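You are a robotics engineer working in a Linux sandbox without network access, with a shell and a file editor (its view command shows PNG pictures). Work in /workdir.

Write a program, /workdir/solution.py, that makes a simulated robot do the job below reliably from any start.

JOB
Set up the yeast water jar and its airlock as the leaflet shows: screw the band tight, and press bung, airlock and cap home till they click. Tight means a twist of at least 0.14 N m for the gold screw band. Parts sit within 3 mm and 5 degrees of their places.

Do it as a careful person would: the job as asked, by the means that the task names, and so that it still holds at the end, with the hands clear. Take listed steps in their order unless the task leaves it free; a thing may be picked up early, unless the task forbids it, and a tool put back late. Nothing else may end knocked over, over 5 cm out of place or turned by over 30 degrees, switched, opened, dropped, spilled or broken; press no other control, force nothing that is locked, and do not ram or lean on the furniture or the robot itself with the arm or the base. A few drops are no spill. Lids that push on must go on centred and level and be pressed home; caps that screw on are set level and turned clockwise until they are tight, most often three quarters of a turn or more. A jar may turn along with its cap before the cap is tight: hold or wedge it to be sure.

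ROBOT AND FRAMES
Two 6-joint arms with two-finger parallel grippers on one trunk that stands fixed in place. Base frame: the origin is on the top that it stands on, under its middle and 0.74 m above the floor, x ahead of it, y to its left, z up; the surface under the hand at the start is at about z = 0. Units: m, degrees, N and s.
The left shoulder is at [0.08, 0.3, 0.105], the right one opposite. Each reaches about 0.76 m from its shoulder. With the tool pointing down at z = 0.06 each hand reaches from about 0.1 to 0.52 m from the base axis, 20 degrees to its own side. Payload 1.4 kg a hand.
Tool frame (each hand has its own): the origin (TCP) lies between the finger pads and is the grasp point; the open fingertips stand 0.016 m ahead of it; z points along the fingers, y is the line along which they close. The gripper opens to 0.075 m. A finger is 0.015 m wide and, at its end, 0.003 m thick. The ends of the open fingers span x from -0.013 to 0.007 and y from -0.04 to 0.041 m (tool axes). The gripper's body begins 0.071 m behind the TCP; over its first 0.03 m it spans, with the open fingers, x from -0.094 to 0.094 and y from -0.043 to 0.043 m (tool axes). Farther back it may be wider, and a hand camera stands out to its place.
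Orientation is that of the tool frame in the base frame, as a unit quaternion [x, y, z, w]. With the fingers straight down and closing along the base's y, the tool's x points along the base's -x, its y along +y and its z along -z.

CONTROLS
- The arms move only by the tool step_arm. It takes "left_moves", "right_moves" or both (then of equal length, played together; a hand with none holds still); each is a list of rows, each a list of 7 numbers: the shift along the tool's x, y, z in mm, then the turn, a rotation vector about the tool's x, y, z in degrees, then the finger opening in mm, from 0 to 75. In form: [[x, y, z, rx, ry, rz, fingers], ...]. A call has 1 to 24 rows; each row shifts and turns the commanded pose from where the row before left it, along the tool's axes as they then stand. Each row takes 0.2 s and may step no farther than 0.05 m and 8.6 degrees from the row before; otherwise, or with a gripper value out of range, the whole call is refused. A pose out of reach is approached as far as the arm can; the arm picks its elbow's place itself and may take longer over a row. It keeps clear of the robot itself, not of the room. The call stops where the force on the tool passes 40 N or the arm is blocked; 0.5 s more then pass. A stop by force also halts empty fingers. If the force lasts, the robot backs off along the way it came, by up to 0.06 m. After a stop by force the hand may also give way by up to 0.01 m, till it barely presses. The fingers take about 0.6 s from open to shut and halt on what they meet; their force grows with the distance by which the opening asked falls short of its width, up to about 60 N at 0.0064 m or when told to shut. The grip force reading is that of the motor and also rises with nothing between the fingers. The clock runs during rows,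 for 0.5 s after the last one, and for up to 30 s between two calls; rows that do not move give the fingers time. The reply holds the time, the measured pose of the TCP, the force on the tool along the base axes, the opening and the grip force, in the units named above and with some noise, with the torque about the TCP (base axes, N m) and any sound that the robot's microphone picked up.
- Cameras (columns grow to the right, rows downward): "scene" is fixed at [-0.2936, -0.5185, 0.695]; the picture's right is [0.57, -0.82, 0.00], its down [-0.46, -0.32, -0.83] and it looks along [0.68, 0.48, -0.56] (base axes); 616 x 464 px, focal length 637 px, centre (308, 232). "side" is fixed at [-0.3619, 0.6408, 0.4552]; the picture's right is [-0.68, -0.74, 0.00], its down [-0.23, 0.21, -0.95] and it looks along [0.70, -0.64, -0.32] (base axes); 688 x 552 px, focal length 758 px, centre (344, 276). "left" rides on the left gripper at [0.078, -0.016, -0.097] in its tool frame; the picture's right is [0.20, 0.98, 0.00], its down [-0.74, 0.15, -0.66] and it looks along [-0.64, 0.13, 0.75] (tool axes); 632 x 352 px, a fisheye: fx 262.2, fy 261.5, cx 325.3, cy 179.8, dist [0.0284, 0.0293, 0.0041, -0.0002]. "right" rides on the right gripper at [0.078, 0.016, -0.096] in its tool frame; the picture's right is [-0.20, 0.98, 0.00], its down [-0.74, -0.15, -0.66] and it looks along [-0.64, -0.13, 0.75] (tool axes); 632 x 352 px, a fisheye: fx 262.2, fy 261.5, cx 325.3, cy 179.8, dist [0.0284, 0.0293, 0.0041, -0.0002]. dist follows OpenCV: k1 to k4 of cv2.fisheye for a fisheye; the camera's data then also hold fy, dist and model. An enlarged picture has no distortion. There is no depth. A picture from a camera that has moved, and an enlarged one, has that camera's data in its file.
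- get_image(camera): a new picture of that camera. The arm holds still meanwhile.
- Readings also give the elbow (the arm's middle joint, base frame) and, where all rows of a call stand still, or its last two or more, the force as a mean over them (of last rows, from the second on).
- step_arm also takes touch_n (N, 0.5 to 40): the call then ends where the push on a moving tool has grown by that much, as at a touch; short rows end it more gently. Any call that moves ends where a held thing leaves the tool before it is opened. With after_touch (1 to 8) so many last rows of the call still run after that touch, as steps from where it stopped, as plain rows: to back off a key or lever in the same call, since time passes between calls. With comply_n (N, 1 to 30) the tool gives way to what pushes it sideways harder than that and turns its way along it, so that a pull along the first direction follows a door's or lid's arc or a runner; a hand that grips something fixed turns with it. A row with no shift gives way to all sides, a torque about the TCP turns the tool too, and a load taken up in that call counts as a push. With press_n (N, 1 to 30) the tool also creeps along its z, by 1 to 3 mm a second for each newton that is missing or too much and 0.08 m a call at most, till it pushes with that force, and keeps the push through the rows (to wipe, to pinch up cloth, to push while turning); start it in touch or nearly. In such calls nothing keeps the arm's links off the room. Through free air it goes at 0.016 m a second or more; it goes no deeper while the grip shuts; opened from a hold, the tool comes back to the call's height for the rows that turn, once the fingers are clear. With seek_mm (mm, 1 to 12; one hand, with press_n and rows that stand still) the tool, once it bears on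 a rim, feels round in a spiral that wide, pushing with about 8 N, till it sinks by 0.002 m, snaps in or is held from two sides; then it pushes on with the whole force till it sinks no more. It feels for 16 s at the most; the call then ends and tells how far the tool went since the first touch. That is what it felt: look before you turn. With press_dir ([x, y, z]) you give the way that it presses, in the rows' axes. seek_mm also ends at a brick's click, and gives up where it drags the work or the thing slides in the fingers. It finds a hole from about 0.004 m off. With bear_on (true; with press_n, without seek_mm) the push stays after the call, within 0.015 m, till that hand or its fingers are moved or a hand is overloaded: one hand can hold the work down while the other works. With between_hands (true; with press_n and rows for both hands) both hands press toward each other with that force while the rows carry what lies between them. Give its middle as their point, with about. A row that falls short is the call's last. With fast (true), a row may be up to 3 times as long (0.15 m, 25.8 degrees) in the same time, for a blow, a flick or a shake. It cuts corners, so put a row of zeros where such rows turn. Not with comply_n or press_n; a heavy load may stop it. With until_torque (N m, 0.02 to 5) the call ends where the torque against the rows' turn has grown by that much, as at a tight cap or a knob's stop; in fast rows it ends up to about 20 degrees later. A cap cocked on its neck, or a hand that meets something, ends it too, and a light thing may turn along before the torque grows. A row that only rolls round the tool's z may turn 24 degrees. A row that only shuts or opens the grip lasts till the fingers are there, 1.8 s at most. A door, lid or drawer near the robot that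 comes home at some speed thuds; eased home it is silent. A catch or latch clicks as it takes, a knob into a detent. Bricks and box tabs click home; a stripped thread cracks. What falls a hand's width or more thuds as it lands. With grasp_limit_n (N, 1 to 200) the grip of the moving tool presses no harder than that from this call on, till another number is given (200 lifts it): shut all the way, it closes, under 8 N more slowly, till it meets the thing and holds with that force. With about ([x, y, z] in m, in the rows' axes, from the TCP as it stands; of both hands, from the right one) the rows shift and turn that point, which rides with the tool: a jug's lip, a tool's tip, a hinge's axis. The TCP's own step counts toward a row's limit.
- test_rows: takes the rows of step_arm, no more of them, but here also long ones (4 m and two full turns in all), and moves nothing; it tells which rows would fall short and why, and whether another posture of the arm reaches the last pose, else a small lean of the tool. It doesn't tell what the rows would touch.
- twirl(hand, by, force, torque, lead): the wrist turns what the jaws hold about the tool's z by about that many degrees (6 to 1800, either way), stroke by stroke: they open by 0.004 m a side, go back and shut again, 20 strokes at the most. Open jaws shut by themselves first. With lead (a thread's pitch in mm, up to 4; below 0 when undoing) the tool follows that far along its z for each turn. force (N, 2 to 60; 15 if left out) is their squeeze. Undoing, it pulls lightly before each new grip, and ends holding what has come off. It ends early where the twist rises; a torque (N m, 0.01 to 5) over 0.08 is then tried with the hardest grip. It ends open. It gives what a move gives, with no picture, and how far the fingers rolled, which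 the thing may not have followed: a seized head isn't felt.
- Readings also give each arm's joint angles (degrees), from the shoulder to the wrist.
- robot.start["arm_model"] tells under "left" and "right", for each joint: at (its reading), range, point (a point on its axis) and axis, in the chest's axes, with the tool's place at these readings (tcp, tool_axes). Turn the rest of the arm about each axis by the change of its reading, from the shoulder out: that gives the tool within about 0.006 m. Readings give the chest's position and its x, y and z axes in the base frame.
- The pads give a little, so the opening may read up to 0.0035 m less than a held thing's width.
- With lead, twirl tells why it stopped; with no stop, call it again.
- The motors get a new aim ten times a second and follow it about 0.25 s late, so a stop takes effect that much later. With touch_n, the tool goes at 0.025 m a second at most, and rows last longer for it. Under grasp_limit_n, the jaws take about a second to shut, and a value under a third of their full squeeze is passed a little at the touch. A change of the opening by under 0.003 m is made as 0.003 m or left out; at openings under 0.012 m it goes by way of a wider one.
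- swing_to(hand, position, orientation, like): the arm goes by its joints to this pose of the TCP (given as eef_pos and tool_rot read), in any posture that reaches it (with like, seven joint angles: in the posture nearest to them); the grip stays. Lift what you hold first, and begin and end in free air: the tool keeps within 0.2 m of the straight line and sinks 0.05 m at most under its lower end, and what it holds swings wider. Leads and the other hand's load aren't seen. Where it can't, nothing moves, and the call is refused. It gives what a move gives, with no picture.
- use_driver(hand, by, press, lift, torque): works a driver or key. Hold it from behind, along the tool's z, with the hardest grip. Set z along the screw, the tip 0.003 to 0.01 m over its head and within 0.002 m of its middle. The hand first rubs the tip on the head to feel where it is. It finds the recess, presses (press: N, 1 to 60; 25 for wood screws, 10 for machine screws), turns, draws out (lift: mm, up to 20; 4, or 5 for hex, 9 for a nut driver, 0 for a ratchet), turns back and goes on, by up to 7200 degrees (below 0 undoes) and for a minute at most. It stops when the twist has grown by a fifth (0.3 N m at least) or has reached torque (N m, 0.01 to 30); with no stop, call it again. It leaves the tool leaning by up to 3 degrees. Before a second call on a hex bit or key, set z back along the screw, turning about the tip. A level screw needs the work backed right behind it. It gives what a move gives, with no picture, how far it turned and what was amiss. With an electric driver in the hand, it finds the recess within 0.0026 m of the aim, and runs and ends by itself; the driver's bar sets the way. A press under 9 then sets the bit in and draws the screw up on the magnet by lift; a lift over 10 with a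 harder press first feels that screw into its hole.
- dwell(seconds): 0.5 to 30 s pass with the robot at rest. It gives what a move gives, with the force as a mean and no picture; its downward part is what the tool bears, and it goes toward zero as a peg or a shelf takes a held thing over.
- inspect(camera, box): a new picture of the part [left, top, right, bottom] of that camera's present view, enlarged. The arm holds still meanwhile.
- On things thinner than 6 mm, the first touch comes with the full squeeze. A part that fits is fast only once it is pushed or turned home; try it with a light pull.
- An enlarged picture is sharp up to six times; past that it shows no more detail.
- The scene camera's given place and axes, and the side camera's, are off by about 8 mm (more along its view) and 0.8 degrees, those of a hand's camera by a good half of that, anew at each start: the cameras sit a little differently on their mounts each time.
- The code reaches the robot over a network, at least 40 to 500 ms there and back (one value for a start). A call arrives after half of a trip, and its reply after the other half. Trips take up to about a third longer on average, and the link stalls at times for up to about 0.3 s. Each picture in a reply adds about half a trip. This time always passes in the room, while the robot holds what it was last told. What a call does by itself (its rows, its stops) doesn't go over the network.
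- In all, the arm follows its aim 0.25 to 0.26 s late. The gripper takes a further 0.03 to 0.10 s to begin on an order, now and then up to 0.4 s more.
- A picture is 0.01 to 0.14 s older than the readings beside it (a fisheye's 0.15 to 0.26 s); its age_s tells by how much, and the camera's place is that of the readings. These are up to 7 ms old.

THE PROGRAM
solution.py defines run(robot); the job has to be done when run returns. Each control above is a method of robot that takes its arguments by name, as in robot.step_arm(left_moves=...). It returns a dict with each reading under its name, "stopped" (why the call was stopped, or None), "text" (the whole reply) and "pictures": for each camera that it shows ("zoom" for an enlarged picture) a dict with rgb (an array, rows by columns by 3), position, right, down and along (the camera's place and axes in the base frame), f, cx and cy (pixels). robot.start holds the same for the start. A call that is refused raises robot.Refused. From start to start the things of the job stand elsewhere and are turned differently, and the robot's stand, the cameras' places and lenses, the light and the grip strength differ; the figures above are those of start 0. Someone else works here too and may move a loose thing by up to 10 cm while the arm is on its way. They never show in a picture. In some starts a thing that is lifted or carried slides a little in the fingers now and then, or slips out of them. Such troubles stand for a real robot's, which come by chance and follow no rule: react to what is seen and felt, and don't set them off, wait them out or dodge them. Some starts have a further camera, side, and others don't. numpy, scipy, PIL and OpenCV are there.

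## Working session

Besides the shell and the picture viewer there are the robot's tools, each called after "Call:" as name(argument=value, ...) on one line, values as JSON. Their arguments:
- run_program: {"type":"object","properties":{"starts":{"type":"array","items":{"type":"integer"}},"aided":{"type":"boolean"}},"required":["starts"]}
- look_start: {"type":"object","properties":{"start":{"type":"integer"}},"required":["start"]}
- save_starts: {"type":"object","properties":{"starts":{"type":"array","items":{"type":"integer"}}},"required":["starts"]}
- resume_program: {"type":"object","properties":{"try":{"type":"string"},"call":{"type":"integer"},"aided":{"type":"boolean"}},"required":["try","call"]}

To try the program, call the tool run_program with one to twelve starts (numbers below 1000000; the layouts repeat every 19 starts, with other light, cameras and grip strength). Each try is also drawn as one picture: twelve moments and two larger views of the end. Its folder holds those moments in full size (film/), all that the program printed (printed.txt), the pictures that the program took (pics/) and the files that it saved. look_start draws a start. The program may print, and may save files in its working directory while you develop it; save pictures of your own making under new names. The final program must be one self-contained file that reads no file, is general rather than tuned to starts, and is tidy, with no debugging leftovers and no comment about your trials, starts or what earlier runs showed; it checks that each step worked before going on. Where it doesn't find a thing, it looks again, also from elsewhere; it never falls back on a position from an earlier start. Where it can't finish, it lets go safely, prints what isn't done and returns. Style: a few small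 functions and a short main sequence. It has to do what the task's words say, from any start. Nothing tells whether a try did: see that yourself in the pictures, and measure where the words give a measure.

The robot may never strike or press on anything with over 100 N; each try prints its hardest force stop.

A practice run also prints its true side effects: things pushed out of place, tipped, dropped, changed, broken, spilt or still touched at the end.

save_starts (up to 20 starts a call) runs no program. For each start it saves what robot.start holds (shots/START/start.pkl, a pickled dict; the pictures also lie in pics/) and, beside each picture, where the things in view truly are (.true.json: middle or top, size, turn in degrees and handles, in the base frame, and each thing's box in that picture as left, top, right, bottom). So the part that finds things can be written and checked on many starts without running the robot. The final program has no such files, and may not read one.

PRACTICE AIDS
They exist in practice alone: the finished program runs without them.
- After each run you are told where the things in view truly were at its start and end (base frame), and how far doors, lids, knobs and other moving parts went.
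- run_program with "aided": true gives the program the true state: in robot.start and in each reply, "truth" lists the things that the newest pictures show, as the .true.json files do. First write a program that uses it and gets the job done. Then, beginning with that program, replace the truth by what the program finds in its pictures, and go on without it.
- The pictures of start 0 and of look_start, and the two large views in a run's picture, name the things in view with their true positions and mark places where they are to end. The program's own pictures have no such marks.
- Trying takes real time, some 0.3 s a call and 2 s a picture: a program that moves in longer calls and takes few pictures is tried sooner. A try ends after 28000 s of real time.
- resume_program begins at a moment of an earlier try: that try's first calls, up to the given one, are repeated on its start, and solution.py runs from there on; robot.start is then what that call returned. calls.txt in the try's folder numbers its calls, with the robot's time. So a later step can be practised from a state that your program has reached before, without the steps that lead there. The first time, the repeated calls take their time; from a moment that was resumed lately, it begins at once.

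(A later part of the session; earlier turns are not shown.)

Call:
run_program(starts=[3003,3004,3005,3007,3009,3011,3012,3013,3014,3015,3017,3019])

```text
start 3003: the program ran to its end; ended at 1327 s after 938 calls; force stops 0; side effects: none; picture: runs/046_start3003/film.png
truly, at the start (base frame, m): blue jar stand middle [0.357, 0.101, 0.032], turned 108.0 degrees; yeast water jar middle [0.49, 0.179, 0.075], turned -169.0 degrees; green-rimmed raisin strainer middle [0.225, 0.218, 0.027], turned -116.0 degrees; white lid disc middle [0.321, 0.251, 0.022], turned 177.0 degrees; yellow float middle [0.175, 0.042, 0.012], turned -90.0 degrees; gold screw band middle [0.505, 0.3, 0.022], turned -50.0 degrees; rubber bung middle [0.229, -0.094, 0.024], turned 87.0 degrees; clear airlock middle [0.44, -0.038, 0.031], turned -11.0 degrees; blue vent cap middle [0.367, -0.177, 0.018], turned 69.0 degrees; airlock rest middle [0.41, -0.095, 0.023], turned -90.0 degrees; airlock board middle [0.37, 0.07, 0.006], turned -90.0 degrees; airlock leaflet middle [0.65, -0.155, 0.133], turned -90.0 degrees; napkin middle [0.548, -0.566, 0.026], its own corners [[0.475, -0.494, 0.001], [0.531, -0.618, 0.001], [0.5, -0.659, 0.01], [0.69, -0.5, 0.003]], 23% lying open; dark trug handle middle [0.425, 0.69, 0.008], turned -90.0 degrees; trug middle [0.593, 0.683, 0.065], turned -94.0 degrees
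truly, at the end (base frame, m): blue jar stand middle [0.357, 0.101, 0.032], turned 108.0 degrees; yeast water jar middle [0.358, 0.101, 0.087], turned 106.0 degrees; green-rimmed raisin strainer middle [0.358, 0.1, 0.141], turned -165.0 degrees; white lid disc middle [0.358, 0.1, 0.159], turned 153.0 degrees; yellow float middle [0.359, 0.099, 0.206], turned 83.0 degrees; gold screw band middle [0.358, 0.101, 0.151], turned 85.0 degrees; rubber bung middle [0.358, 0.1, 0.168], turned 123.0 degrees; clear airlock middle [0.358, 0.1, 0.198], turned 87.0 degrees; blue vent cap middle [0.358, 0.1, 0.232], turned 110.0 degrees; dark trug handle middle [0.425, 0.69, 0.008], turned -90.0 degrees; napkin middle [0.548, -0.566, 0.026], its own corners [[0.475, -0.494, 0.001], [0.531, -0.618, 0.001], [0.5, -0.659, 0.01], [0.69, -0.5, 0.003]], 23% lying open
Done.

start 3004: the program ran to its end; ended at 1248 s after 914 calls; force stops 0; side effects: none; picture: runs/046_start3004/film.png
truly, at the start (base frame, m): blue jar stand middle [0.437, 0.035, 0.032], turned 19.0 degrees; yeast water jar middle [0.467, 0.388, 0.075], turned 8.0 degrees; green-rimmed raisin strainer middle [0.302, 0.061, 0.027], turned -119.0 degrees; white lid disc middle [0.31, 0.33, 0.022], turned -90.0 degrees; yellow float middle [0.247, -0.244, 0.03], turned -159.0 degrees; gold screw band middle [0.505, 0.256, 0.022], turned 34.0 degrees; rubber bung middle [0.285, -0.046, 0.024], turned -170.0 degrees; clear airlock middle [0.502, -0.164, 0.031], turned -75.0 degrees; blue vent cap middle [0.374, -0.171, 0.018], turned 0.0 degrees; airlock rest middle [0.41, -0.095, 0.023], turned -90.0 degrees; airlock board middle [0.37, 0.07, 0.006], turned -90.0 degrees; airlock leaflet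 middle [0.645, -0.17, 0.133], turned -90.0 degrees; napkin middle [0.548, -0.566, 0.026], its own corners [[0.475, -0.494, 0.001], [0.531, -0.618, 0.001], [0.5, -0.659, 0.01], [0.69, -0.5, 0.003]], 23% lying open; dark trug handle middle [0.425, 0.69, 0.008], turned -90.0 degrees
truly, at the end (base frame, m): blue jar stand middle [0.437, 0.035, 0.032], turned 18.0 degrees; yeast water jar middle [0.437, 0.035, 0.087], turned -73.0 degrees; green-rimmed raisin strainer middle [0.438, 0.035, 0.141], turned -127.0 degrees; white lid disc middle [0.439, 0.035, 0.159], turned -158.0 degrees; yellow float middle [0.439, 0.036, 0.206], turned -112.0 degrees; gold screw band middle [0.437, 0.035, 0.151], turned 157.0 degrees; rubber bung middle [0.439, 0.035, 0.168], turned -144.0 degrees; clear airlock middle [0.439, 0.035, 0.198], turned -156.0 degrees; blue vent cap middle [0.439, 0.035, 0.232], turned 43.0 degrees; dark trug handle middle [0.425, 0.69, 0.008], turned -90.0 degrees; napkin middle [0.548, -0.566, 0.026], its own corners [[0.475, -0.494, 0.001], [0.531, -0.618, 0.001], [0.5, -0.659, 0.01], [0.69, -0.5, 0.003]], 23% lying open
airlock: the airlock is not where it was
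airlock: the right arm stopped: stopped in row 5 (right hand): the held thing left the tool; the commanded pose is now the measured one
Done.

start 3005: the program ran to its end; ended at 1366 s after 953 calls; force stops 0; side effects: none; picture: runs/046_start3005/film.png
truly, at the start (base frame, m): blue jar stand middle [0.3, 0.02, 0.032], turned -90.0 degrees; yeast water jar middle [0.419, 0.35, 0.075], turned 46.0 degrees; green-rimmed raisin strainer middle [0.151, 0.224, 0.027], turned 55.0 degrees; white lid disc middle [0.26, 0.28, 0.022], turned -90.0 degrees; yellow float middle [0.158, -0.029, 0.03], turned -53.0 degrees; gold screw band middle [0.424, 0.053, 0.022], turned 73.0 degrees; rubber bung middle [0.155, 0.07, 0.024], turned -165.0 degrees; clear airlock middle [0.451, -0.173, 0.031], turned -15.0 degrees; blue vent cap middle [0.316, -0.306, 0.018], turned 171.0 degrees; airlock rest middle [0.36, -0.145, 0.023], turned -90.0 degrees; airlock leaflet middle [0.595, -0.22, 0.133], turned -90.0 degrees; airlock board middle [0.32, 0.02, 0.006], turned -90.0 degrees; napkin middle [0.498, -0.616, 0.026], its own corners [[0.425, -0.544, 0.001], [0.481, -0.668, 0.001], [0.45, -0.709, 0.01], [0.64, -0.55, 0.003]], 23% lying open; dark trug handle middle [0.375, 0.64, 0.008], turned -90.0 degrees
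truly, at the end (base frame, m): blue jar stand middle [0.3, 0.02, 0.032], turned -90.0 degrees; yeast water jar middle [0.3, 0.02, 0.087], turned -91.0 degrees; green-rimmed raisin strainer middle [0.3, 0.021, 0.141], turned -26.0 degrees; white lid disc middle [0.3, 0.021, 0.159], turned -95.0 degrees; yellow float middle [0.3, 0.021, 0.206], turned -82.0 degrees; gold screw band middle [0.3, 0.02, 0.151], turned -164.0 degrees; rubber bung middle [0.3, 0.021, 0.168], turned -136.0 degrees; clear airlock middle [0.3, 0.021, 0.198], turned 134.0 degrees; blue vent cap middle [0.3, 0.021, 0.232], turned -117.0 degrees; dark trug handle middle [0.375, 0.64, 0.008], turned -90.0 degrees; napkin middle [0.498, -0.616, 0.026], its own corners [[0.425, -0.544, 0.001], [0.481, -0.668, 0.001], [0.45, -0.709, 0.01], [0.64, -0.55, 0.003]], 23% lying open; airlock rest middle [0.36, -0.145, 0.023], turned -90.0 degrees; trug middle [0.549, 0.654, 0.065], turned -90.0 degrees
Done.

start 3007: the program ran to its end; ended at 1366 s after 938 calls; force stops 0; side effects: none; picture: runs/046_start3007/film.png
truly, at the start (base frame, m): blue jar stand middle [0.356, 0.041, 0.032], turned 162.0 degrees; yeast water jar middle [0.495, 0.088, 0.075], turned 129.0 degrees; green-rimmed raisin strainer middle [0.218, 0.209, 0.027], turned 36.0 degrees; white lid disc middle [0.31, 0.33, 0.022], turned -90.0 degrees; yellow float middle [0.171, 0.025, 0.012], turned 88.0 degrees; gold screw band middle [0.492, 0.322, 0.022], turned 40.0 degrees; rubber bung middle [0.284, 0.172, 0.024], turned 120.0 degrees; clear airlock middle [0.348, -0.127, 0.031], turned -99.0 degrees; blue vent cap middle [0.425, -0.228, 0.018], turned -95.0 degrees; airlock rest middle [0.41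, -0.095, 0.023], turned -90.0 degrees; airlock board middle [0.37, 0.07, 0.006], turned -90.0 degrees; airlock leaflet middle [0.648, -0.171, 0.133], turned -91.0 degrees; napkin middle [0.548, -0.566, 0.026], its own corners [[0.475, -0.494, 0.001], [0.531, -0.618, 0.001], [0.5, -0.659, 0.01], [0.69, -0.5, 0.003]], 23% lying open; dark trug handle middle [0.425, 0.69, 0.008], turned -90.0 degrees
truly, at the end (base frame, m): blue jar stand middle [0.356, 0.041, 0.032], turned 162.0 degrees; yeast water jar middle [0.356, 0.041, 0.087], turned 160.0 degrees; green-rimmed raisin strainer middle [0.356, 0.042, 0.141], turned 68.0 degrees; white lid disc middle [0.357, 0.042, 0.159], turned -141.0 degrees; yellow float middle [0.357, 0.043, 0.206], turned 152.0 degrees; gold screw band middle [0.356, 0.041, 0.151], turned -173.0 degrees; rubber bung middle [0.357, 0.042, 0.168], turned 109.0 degrees; clear airlock middle [0.357, 0.042, 0.198], turned -116.0 degrees; blue vent cap middle [0.357, 0.042, 0.232], turned -62.0 degrees; dark trug handle middle [0.425, 0.69, 0.008], turned -90.0 degrees; napkin middle [0.548, -0.566, 0.026], its own corners [[0.475, -0.494, 0.001], [0.531, -0.618, 0.001], [0.5, -0.659, 0.01], [0.69, -0.5, 0.003]], 23% lying open
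cap: the cap is not where it was
Done.

start 3009: the program ran to its end; ended at 1370 s after 866 calls; force stops 0; side effects: none; picture: runs/046_start3009/film.png
truly, at the start (base frame, m): blue jar stand middle [0.364, 0.012, 0.032], turned -177.0 degrees; yeast water jar middle [0.502, 0.127, 0.075], turned -21.0 degrees; green-rimmed raisin strainer middle [0.252, 0.116, 0.027], turned 25.0 degrees; white lid disc middle [0.31, 0.23, 0.022], turned -90.0 degrees; yellow float middle [0.273, -0.288, 0.03], turned -22.0 degrees; gold screw band middle [0.388, 0.269, 0.022], turned 37.0 degrees; rubber bung middle [0.218, -0.321, 0.024], turned 129.0 degrees; clear airlock middle [0.504, -0.125, 0.031], turned 103.0 degrees; blue vent cap middle [0.458, -0.275, 0.018], turned 28.0 degrees; airlock rest middle [0.41, -0.195, 0.023], turned -90.0 degrees; airlock leaflet middle [0.646, -0.256, 0.133], turned -90.0 degrees; airlock board middle [0.37, -0.03, 0.006], turned -90.0 degrees; dark trug handle middle [0.425, 0.59, 0.008], turned -90.0 degrees; trug middle [0.592, 0.57, 0.065], turned -89.0 degrees; napkin middle [0.548, -0.666, 0.026], its own corners [[0.475, -0.594, 0.001], [0.531, -0.718, 0.001], [0.5, -0.759, 0.01], [0.69, -0.6, 0.003]], 23% lying open
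truly, at the end (base frame, m): blue jar stand middle [0.364, 0.012, 0.032], turned -177.0 degrees; yeast water jar middle [0.364, 0.012, 0.087], turned -89.0 degrees; green-rimmed raisin strainer middle [0.365, 0.013, 0.141], turned 21.0 degrees; white lid disc middle [0.365, 0.013, 0.159], turned -136.0 degrees; yellow float middle [0.365, 0.013, 0.206], turned 15.0 degrees; gold screw band middle [0.364, 0.012, 0.151], turned 146.0 degrees; rubber bung middle [0.365, 0.013, 0.168], turned 141.0 degrees; clear airlock middle [0.365, 0.013, 0.198], turned -120.0 degrees; blue vent cap middle [0.365, 0.013, 0.232], turned 54.0 degrees; airlock rest middle [0.41, -0.195, 0.023], turned -90.0 degrees; trug middle [0.592, 0.57, 0.065], turned -89.0 degrees; napkin middle [0.548, -0.666, 0.026], its own corners [[0.475, -0.594, 0.001], [0.531, -0.718, 0.001], [0.5, -0.759, 0.01], [0.69, -0.6, 0.003]], 23% lying open
Done.

start 3011: the program ran to its end; ended at 1392 s after 870 calls; force stops 0; side effects: none; picture: runs/046_start3011/film.png
truly, at the start (base frame, m): blue jar stand middle [0.3, 0.12, 0.032], turned -90.0 degrees; yeast water jar middle [0.421, 0.103, 0.075], turned 110.0 degrees; green-rimmed raisin strainer middle [0.165, 0.178, 0.027], turned -180.0 degrees; white lid disc middle [0.26, 0.38, 0.022], turned -90.0 degrees; yellow float middle [0.25, -0.209, 0.03], turned 73.0 degrees; gold screw band middle [0.454, 0.292, 0.022], turned 128.0 degrees; rubber bung middle [0.192, 0.087, 0.024], turned 45.0 degrees; clear airlock middle [0.326, -0.24, 0.031], turned -142.0 degrees; blue vent cap middle [0.448, -0.147, 0.018], turned 152.0 degrees; airlock board middle [0.32, 0.12, 0.006], turned -90.0 degrees; airlock leaflet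 middle [0.595, -0.12, 0.133], turned -90.0 degrees; napkin middle [0.498, -0.516, 0.026], its own corners [[0.425, -0.444, 0.001], [0.481, -0.568, 0.001], [0.45, -0.609, 0.01], [0.64, -0.45, 0.003]], 23% lying open; airlock rest middle [0.36, -0.045, 0.023], turned -90.0 degrees
truly, at the end (base frame, m): blue jar stand middle [0.3, 0.12, 0.032], turned -90.0 degrees; yeast water jar middle [0.3, 0.12, 0.087], turned 178.0 degrees; green-rimmed raisin strainer middle [0.301, 0.119, 0.141], turned 141.0 degrees; white lid disc middle [0.301, 0.119, 0.159], turned -176.0 degrees; yellow float middle [0.301, 0.118, 0.206], turned 113.0 degrees; gold screw band middle [0.3, 0.12, 0.151], turned -70.0 degrees; rubber bung middle [0.301, 0.119, 0.168], turned 64.0 degrees; clear airlock middle [0.301, 0.119, 0.198], turned -80.0 degrees; blue vent cap middle [0.301, 0.119, 0.232], turned 162.0 degrees; napkin middle [0.498, -0.516, 0.026], its own corners [[0.425, -0.444, 0.001], [0.481, -0.568, 0.001], [0.45, -0.609, 0.01], [0.64, -0.45, 0.003]], 23% lying open; dark trug handle middle [0.375, 0.74, 0.008], turned -90.0 degrees; airlock board middle [0.32, 0.12, 0.006], turned -90.0 degrees
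Done.

start 3012: the program ran to its end; ended at 1371 s after 944 calls; force stops 0; side effects: none; picture: runs/046_start3012/film.png
truly, at the start (base frame, m): blue jar stand middle [0.435, 0.081, 0.032], turned 38.0 degrees; yeast water jar middle [0.435, 0.381, 0.075], turned -116.0 degrees; green-rimmed raisin strainer middle [0.237, 0.194, 0.027], turned -82.0 degrees; white lid disc middle [0.31, 0.33, 0.022], turned -90.0 degrees; yellow float middle [0.275, 0.134, 0.03], turned 16.0 degrees; gold screw band middle [0.503, 0.26, 0.022], turned 121.0 degrees; rubber bung middle [0.248, -0.174, 0.024], turned 107.0 degrees; clear airlock middle [0.504, -0.099, 0.031], turned -45.0 degrees; blue vent cap middle [0.43, -0.189, 0.018], turned -108.0 degrees; airlock rest middle [0.41, -0.095, 0.023], turned -90.0 degrees; airlock board middle [0.37, 0.07, 0.006], turned -90.0 degrees; airlock leaflet middle [0.645, -0.17, 0.133], turned -90.0 degrees; napkin middle [0.548, -0.566, 0.026], its own corners [[0.475, -0.494, 0.001], [0.531, -0.618, 0.001], [0.5, -0.659, 0.01], [0.69, -0.5, 0.003]], 23% lying open; slotted drying block middle [0.295, 0.36, -0.262], turned -90.0 degrees; medium tower storey middle [0.25, -0.295, -0.248], turned -90.0 degrees; doorstep middle [0.215, 0.305, -0.252], turned -90.0 degrees
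truly, at the end (base frame, m): blue jar stand middle [0.435, 0.081, 0.032], turned 38.0 degrees; yeast water jar middle [0.435, 0.081, 0.087], turned -144.0 degrees; green-rimmed raisin strainer middle [0.436, 0.081, 0.141], turned -91.0 degrees; white lid disc middle [0.436, 0.081, 0.159], turned -107.0 degrees; yellow float middle [0.436, 0.081, 0.206], turned 13.0 degrees; gold screw band middle [0.435, 0.081, 0.151], turned -104.0 degrees; rubber bung middle [0.436, 0.081, 0.168], turned 148.0 degrees; clear airlock middle [0.436, 0.081, 0.198], turned -71.0 degrees; blue vent cap middle [0.436, 0.081, 0.232], turned -97.0 degrees; dark trug handle middle [0.425, 0.69, 0.008], turned -90.0 degrees; napkin middle [0.548, -0.566, 0.026], its own corners [[0.475, -0.494, 0.001], [0.531, -0.618, 0.001], [0.5, -0.659, 0.01], [0.69, -0.5, 0.003]], 23% lying open
strainer: the strainer is not where it was
airlock: the right arm cannot reach that far
airlock: the right arm stopped: stopped in row 5 (right hand): the held thing left the tool; the commanded pose is now the measured one
Done.

start 3013: the program ran to its end; ended at 1308 s after 979 calls; force stops 0; side effects: none; picture: runs/046_start3013/film.png
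truly, at the start (base frame, m): blue jar stand middle [0.376, -0.076, 0.032], turned 0.0 degrees; yeast water jar middle [0.397, 0.283, 0.075], turned 120.0 degrees; green-rimmed raisin strainer middle [0.255, -0.189, 0.027], turned 75.0 degrees; white lid disc middle [0.31, 0.23, 0.022], turned -90.0 degrees; yellow float middle [0.232, -0.123, 0.03], turned 15.0 degrees; gold screw band middle [0.515, -0.008, 0.022], turned -68.0 degrees; rubber bung middle [0.218, -0.073, 0.024], turned 117.0 degrees; clear airlock middle [0.461, -0.306, 0.031], turned 37.0 degrees; blue vent cap middle [0.429, -0.384, 0.018], turned 107.0 degrees; airlock rest middle [0.41, -0.195, 0.023], turned -90.0 degrees; airlock leaflet middle [0.645, -0.27, 0.133], turned -90.0 degrees; airlock board middle [0.37, -0.03, 0.006], turned -90.0 degrees; dark trug handle middle [0.425, 0.59, 0.008], turned -90.0 degrees; trug middle [0.598, 0.564, 0.065], turned -93.0 degrees; napkin middle [0.548, -0.666, 0.026], its own corners [[0.475, -0.594, 0.001], [0.531, -0.718, 0.001], [0.5, -0.759, 0.01], [0.69, -0.6, 0.003]], 23% lying open
truly, at the end (base frame, m): blue jar stand middle [0.376, -0.076, 0.032], turned 0.0 degrees; yeast water jar middle [0.376, -0.076, 0.087], turned -2.0 degrees; green-rimmed raisin strainer middle [0.376, -0.076, 0.141], turned 81.0 degrees; white lid disc middle [0.376, -0.077, 0.159], turned -125.0 degrees; yellow float middle [0.375, -0.076, 0.206], turned 42.0 degrees; gold screw band middle [0.376, -0.076, 0.151], turned 58.0 degrees; rubber bung middle [0.376, -0.077, 0.168], turned 74.0 degrees; clear airlock middle [0.376, -0.077, 0.198], turned -99.0 degrees; blue vent cap middle [0.376, -0.077, 0.232], turned 162.0 degrees; dark trug handle middle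 [0.425, 0.59, 0.008], turned -90.0 degrees; airlock rest middle [0.41, -0.195, 0.023], turned -90.0 degrees; napkin middle [0.548, -0.666, 0.026], its own corners [[0.475, -0.594, 0.001], [0.531, -0.718, 0.001], [0.5, -0.759, 0.01], [0.69, -0.6, 0.003]], 23% lying open; trug middle [0.598, 0.564, 0.065], turned -93.0 degrees
disc: the left arm stopped: stopped in row 6 (left hand): the held thing left the tool; the commanded pose is now the measured one
Done.

start 3014: the program ran to its end; ended at 1260 s after 867 calls; force stops 0; side effects: none; picture: runs/046_start3014/film.png
truly, at the start (base frame, m): blue jar stand middle [0.39, 0.019, 0.032], turned -135.0 degrees; yeast water jar middle [0.381, 0.253, 0.075], turned -156.0 degrees; green-rimmed raisin strainer middle [0.166, 0.199, 0.027], turned -58.0 degrees; white lid disc middle [0.26, 0.28, 0.022], turned -90.0 degrees; yellow float middle [0.184, 0.008, 0.03], turned 19.0 degrees; gold screw band middle [0.358, 0.34, 0.022], turned 11.0 degrees; rubber bung middle [0.159, -0.17, 0.024], turned -71.0 degrees; clear airlock middle [0.441, -0.221, 0.031], turned -18.0 degrees; blue vent cap middle [0.306, -0.283, 0.018], turned -148.0 degrees; airlock rest middle [0.36, -0.145, 0.023], turned -90.0 degrees; airlock leaflet middle [0.595, -0.22, 0.133], turned -90.0 degrees; airlock board middle [0.32, 0.02, 0.006], turned -90.0 degrees; napkin middle [0.498, -0.616, 0.026], its own corners [[0.425, -0.544, 0.001], [0.481, -0.668, 0.001], [0.45, -0.709, 0.01], [0.64, -0.55, 0.003]], 23% lying open; dark trug handle middle [0.375, 0.64, 0.008], turned -90.0 degrees; trug middle [0.544, 0.631, 0.065], turned -93.0 degrees
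truly, at the end (base frame, m): blue jar stand middle [0.39, 0.019, 0.032], turned -135.0 degrees; yeast water jar middle [0.39, 0.019, 0.087], turned 134.0 degrees; green-rimmed raisin strainer middle [0.391, 0.019, 0.141], turned 0.0 degrees; white lid disc middle [0.391, 0.018, 0.159], turned -159.0 degrees; yellow float middle [0.391, 0.017, 0.206], turned -14.0 degrees; gold screw band middle [0.39, 0.019, 0.151], turned 145.0 degrees; rubber bung middle [0.391, 0.018, 0.168], turned 1.0 degrees; clear airlock middle [0.391, 0.018, 0.198], turned -80.0 degrees; blue vent cap middle [0.392, 0.018, 0.232], turned -113.0 degrees; dark trug handle middle [0.375, 0.64, 0.008], turned -90.0 degrees; napkin middle [0.498, -0.616, 0.026], its own corners [[0.425, -0.544, 0.001], [0.481, -0.668, 0.001], [0.45, -0.709, 0.01], [0.64, -0.55, 0.003]], 23% lying open; trug middle [0.544, 0.631, 0.065], turned -93.0 degrees; airlock rest middle [0.36, -0.145, 0.023], turned -90.0 degrees
Done.

start 3015: the program ran to its end; ended at 1647 s after 1023 calls; force stops 0; side effects: none; picture: runs/046_start3015/film.png
truly, at the start (base frame, m): blue jar stand middle [0.337, 0.036, 0.032], turned 88.0 degrees; yeast water jar middle [0.506, 0.339, 0.075], turned -14.0 degrees; green-rimmed raisin strainer middle [0.257, 0.265, 0.027], turned -178.0 degrees; white lid disc middle [0.31, 0.33, 0.022], turned -90.0 degrees; yellow float middle [0.21, -0.211, 0.03], turned -82.0 degrees; gold screw band middle [0.373, 0.157, 0.022], turned -79.0 degrees; rubber bung middle [0.277, 0.134, 0.024], turned 75.0 degrees; clear airlock middle [0.494, 0.007, 0.031], turned -77.0 degrees; blue vent cap middle [0.37, -0.24, 0.018], turned 38.0 degrees; airlock rest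 middle [0.41, -0.095, 0.023], turned -90.0 degrees; airlock board middle [0.37, 0.07, 0.006], turned -90.0 degrees; airlock leaflet middle [0.645, -0.17, 0.133], turned -90.0 degrees; napkin middle [0.548, -0.566, 0.026], its own corners [[0.475, -0.494, 0.001], [0.531, -0.618, 0.001], [0.5, -0.659, 0.01], [0.69, -0.5, 0.003]], 23% lying open; slotted drying block middle [0.295, 0.36, -0.262], turned -90.0 degrees; dark trug handle middle [0.425, 0.69, 0.008], turned -90.0 degrees
truly, at the end (base frame, m): blue jar stand middle [0.337, 0.036, 0.032], turned 88.0 degrees; yeast water jar middle [0.337, 0.036, 0.087], turned -4.0 degrees; green-rimmed raisin strainer middle [0.338, 0.035, 0.141], turned 94.0 degrees; white lid disc middle [0.338, 0.035, 0.159], turned -162.0 degrees; yellow float middle [0.34, 0.034, 0.206], turned -91.0 degrees; gold screw band middle [0.337, 0.036, 0.151], turned 58.0 degrees; rubber bung middle [0.338, 0.035, 0.169], turned 84.0 degrees; clear airlock middle [0.338, 0.035, 0.198], turned 99.0 degrees; blue vent cap middle [0.338, 0.035, 0.232], turned 54.0 degrees; dark trug handle middle [0.425, 0.69, 0.008], turned -90.0 degrees; napkin middle [0.548, -0.566, 0.026], its own corners [[0.475, -0.494, 0.001], [0.531, -0.618, 0.001], [0.5, -0.659, 0.01], [0.69, -0.5, 0.003]], 23% lying open
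band: the left arm stopped: stopped in row 1 (left hand): the held thing left the tool; the commanded pose is now the measured one
float: the left arm stopped: stopped in row 8 (left hand): the held thing left the tool; the commanded pose is now the measured one
float: the float is not where it was
Done.

start 3017: the program ran to its end; ended at 1196 s after 853 calls; force stops 0; side effects: none; picture: runs/046_start3017/film.png
truly, at the start (base frame, m): blue jar stand middle [0.342, 0.013, 0.032], turned -166.0 degrees; yeast water jar middle [0.477, 0.094, 0.075], turned 5.0 degrees; green-rimmed raisin strainer middle [0.229, 0.199, 0.027], turned 19.0 degrees; white lid disc middle [0.328, 0.168, 0.022], turned 6.0 degrees; yellow float middle [0.202, -0.015, 0.03], turned 164.0 degrees; gold screw band middle [0.48, 0.324, 0.022], turned 100.0 degrees; rubber bung middle [0.272, -0.103, 0.024], turned 87.0 degrees; clear airlock middle [0.506, -0.106, 0.031], turned 53.0 degrees; blue vent cap middle [0.401, -0.35, 0.018], turned 93.0 degrees; airlock rest middle [0.41, -0.145, 0.023], turned -90.0 degrees; airlock leaflet middle [0.645, -0.22, 0.133], turned -90.0 degrees; airlock board middle [0.37, 0.02, 0.006], turned -90.0 degrees; dark trug handle middle [0.425, 0.64, 0.008], turned -90.0 degrees; napkin middle [0.548, -0.616, 0.026], its own corners [[0.475, -0.544, 0.001], [0.531, -0.668, 0.001], [0.5, -0.709, 0.01], [0.69, -0.55, 0.003]], 23% lying open; trug middle [0.593, 0.642, 0.065], turned -92.0 degrees
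truly, at the end (base frame, m): blue jar stand middle [0.342, 0.013, 0.032], turned -166.0 degrees; yeast water jar middle [0.342, 0.013, 0.087], turned -78.0 degrees; green-rimmed raisin strainer middle [0.343, 0.013, 0.141], turned -33.0 degrees; white lid disc middle [0.343, 0.014, 0.159], turned -18.0 degrees; yellow float middle [0.342, 0.013, 0.206], turned 147.0 degrees; gold screw band middle [0.342, 0.013, 0.151], turned -144.0 degrees; rubber bung middle [0.343, 0.014, 0.168], turned 125.0 degrees; clear airlock middle [0.343, 0.014, 0.198], turned -83.0 degrees; blue vent cap middle [0.343, 0.014, 0.232], turned 141.0 degrees; dark trug handle middle [0.425, 0.64, 0.008], turned -90.0 degrees; napkin middle [0.548, -0.616, 0.026], its own corners [[0.475, -0.544, 0.001], [0.531, -0.668, 0.001], [0.5, -0.709, 0.01], [0.69, -0.55, 0.003]], 23% lying open; airlock rest middle [0.41, -0.145, 0.023], turned -90.0 degrees
Done.

start 3019: the program ran to its end; ended at 1570 s after 958 calls; force stops 0; side effects: none; picture: runs/046_start3019/film.png
truly, at the start (base frame, m): blue jar stand middle [0.35, 0.17, 0.032], turned -90.0 degrees; yeast water jar middle [0.471, 0.47, 0.075], turned -135.0 degrees; green-rimmed raisin strainer middle [0.232, 0.233, 0.027], turned 58.0 degrees; white lid disc middle [0.327, 0.375, 0.022], turned 175.0 degrees; yellow float middle [0.224, -0.085, 0.03], turned 116.0 degrees; gold screw band middle [0.477, 0.191, 0.022], turned -81.0 degrees; rubber bung middle [0.25, -0.005, 0.024], turned 163.0 degrees; clear airlock middle [0.377, 0.069, 0.041], turned 10.0 degrees; blue vent cap middle [0.469, -0.139, 0.018], turned -135.0 degrees; airlock board middle [0.37, 0.17, 0.006], turned -90.0 degrees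; napkin middle [0.548, -0.466, 0.026], its own corners [[0.475, -0.394, 0.001], [0.531, -0.518, 0.001], [0.5, -0.559, 0.01], [0.69, -0.4, 0.003]], 23% lying open; airlock rest middle [0.41, 0.005, 0.023], turned -90.0 degrees; airlock leaflet middle [0.645, -0.07, 0.133], turned -90.0 degrees
truly, at the end (base frame, m): blue jar stand middle [0.35, 0.17, 0.032], turned -90.0 degrees; yeast water jar middle [0.35, 0.17, 0.087], turned 179.0 degrees; green-rimmed raisin strainer middle [0.35, 0.17, 0.141], turned 85.0 degrees; white lid disc middle [0.351, 0.17, 0.159], turned 150.0 degrees; yellow float middle [0.352, 0.17, 0.206], turned 142.0 degrees; gold screw band middle [0.35, 0.17, 0.151], turned 129.0 degrees; rubber bung middle [0.351, 0.17, 0.168], turned -158.0 degrees; clear airlock middle [0.351, 0.17, 0.198], turned 28.0 degrees; blue vent cap middle [0.351, 0.17, 0.232], turned -126.0 degrees; napkin middle [0.548, -0.466, 0.026], its own corners [[0.475, -0.394, 0.001], [0.531, -0.518, 0.001], [0.5, -0.559, 0.01], [0.69, -0.4, 0.003]], 23% lying open; airlock board middle [0.37, 0.17, 0.006], turned -90.0 degrees; dark trug handle middle [0.425, 0.79, 0.008], turned -90.0 degrees
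disc: the disc is not where it was
float: the left arm stopped: stopped in row 10 (left hand): the held thing left the tool; the commanded pose is now the measured one
Done.
```

```bash
cd /workdir; cmp solution.py dev/final_046.py && echo same; python3 -m py_compile solution.py && echo compiles; wc -l solution.py; ls runs/046_start3015; grep -n "open(\|np.load\|imwrite\|pickle" solution.py
```

```text
same
compiles
1715 solution.py
calls.txt
film
film.png
pics
printed.txt
solution.py
```

View /workdir/runs/046_start3015/film.png

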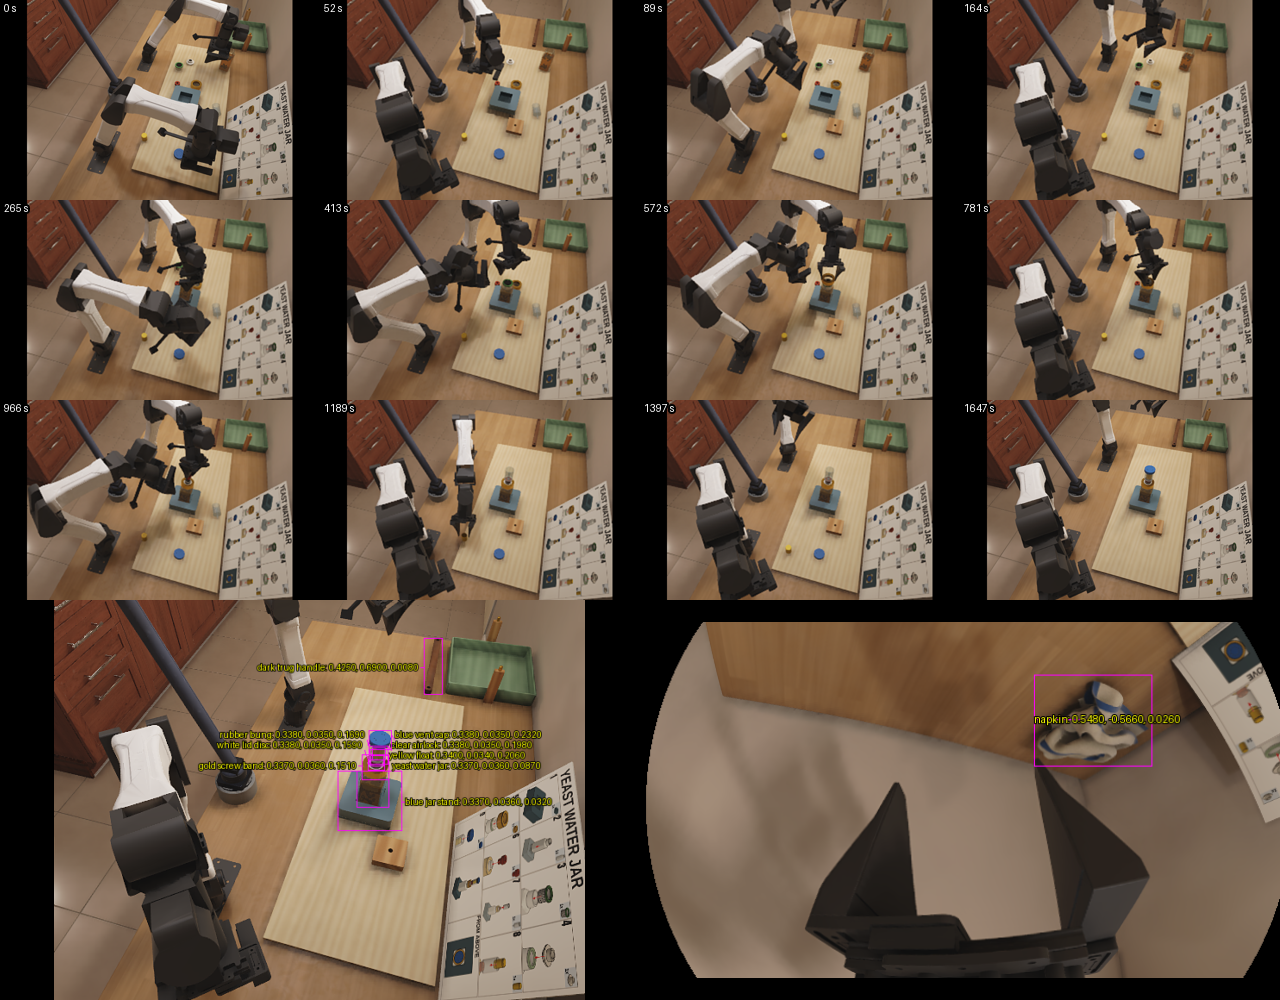

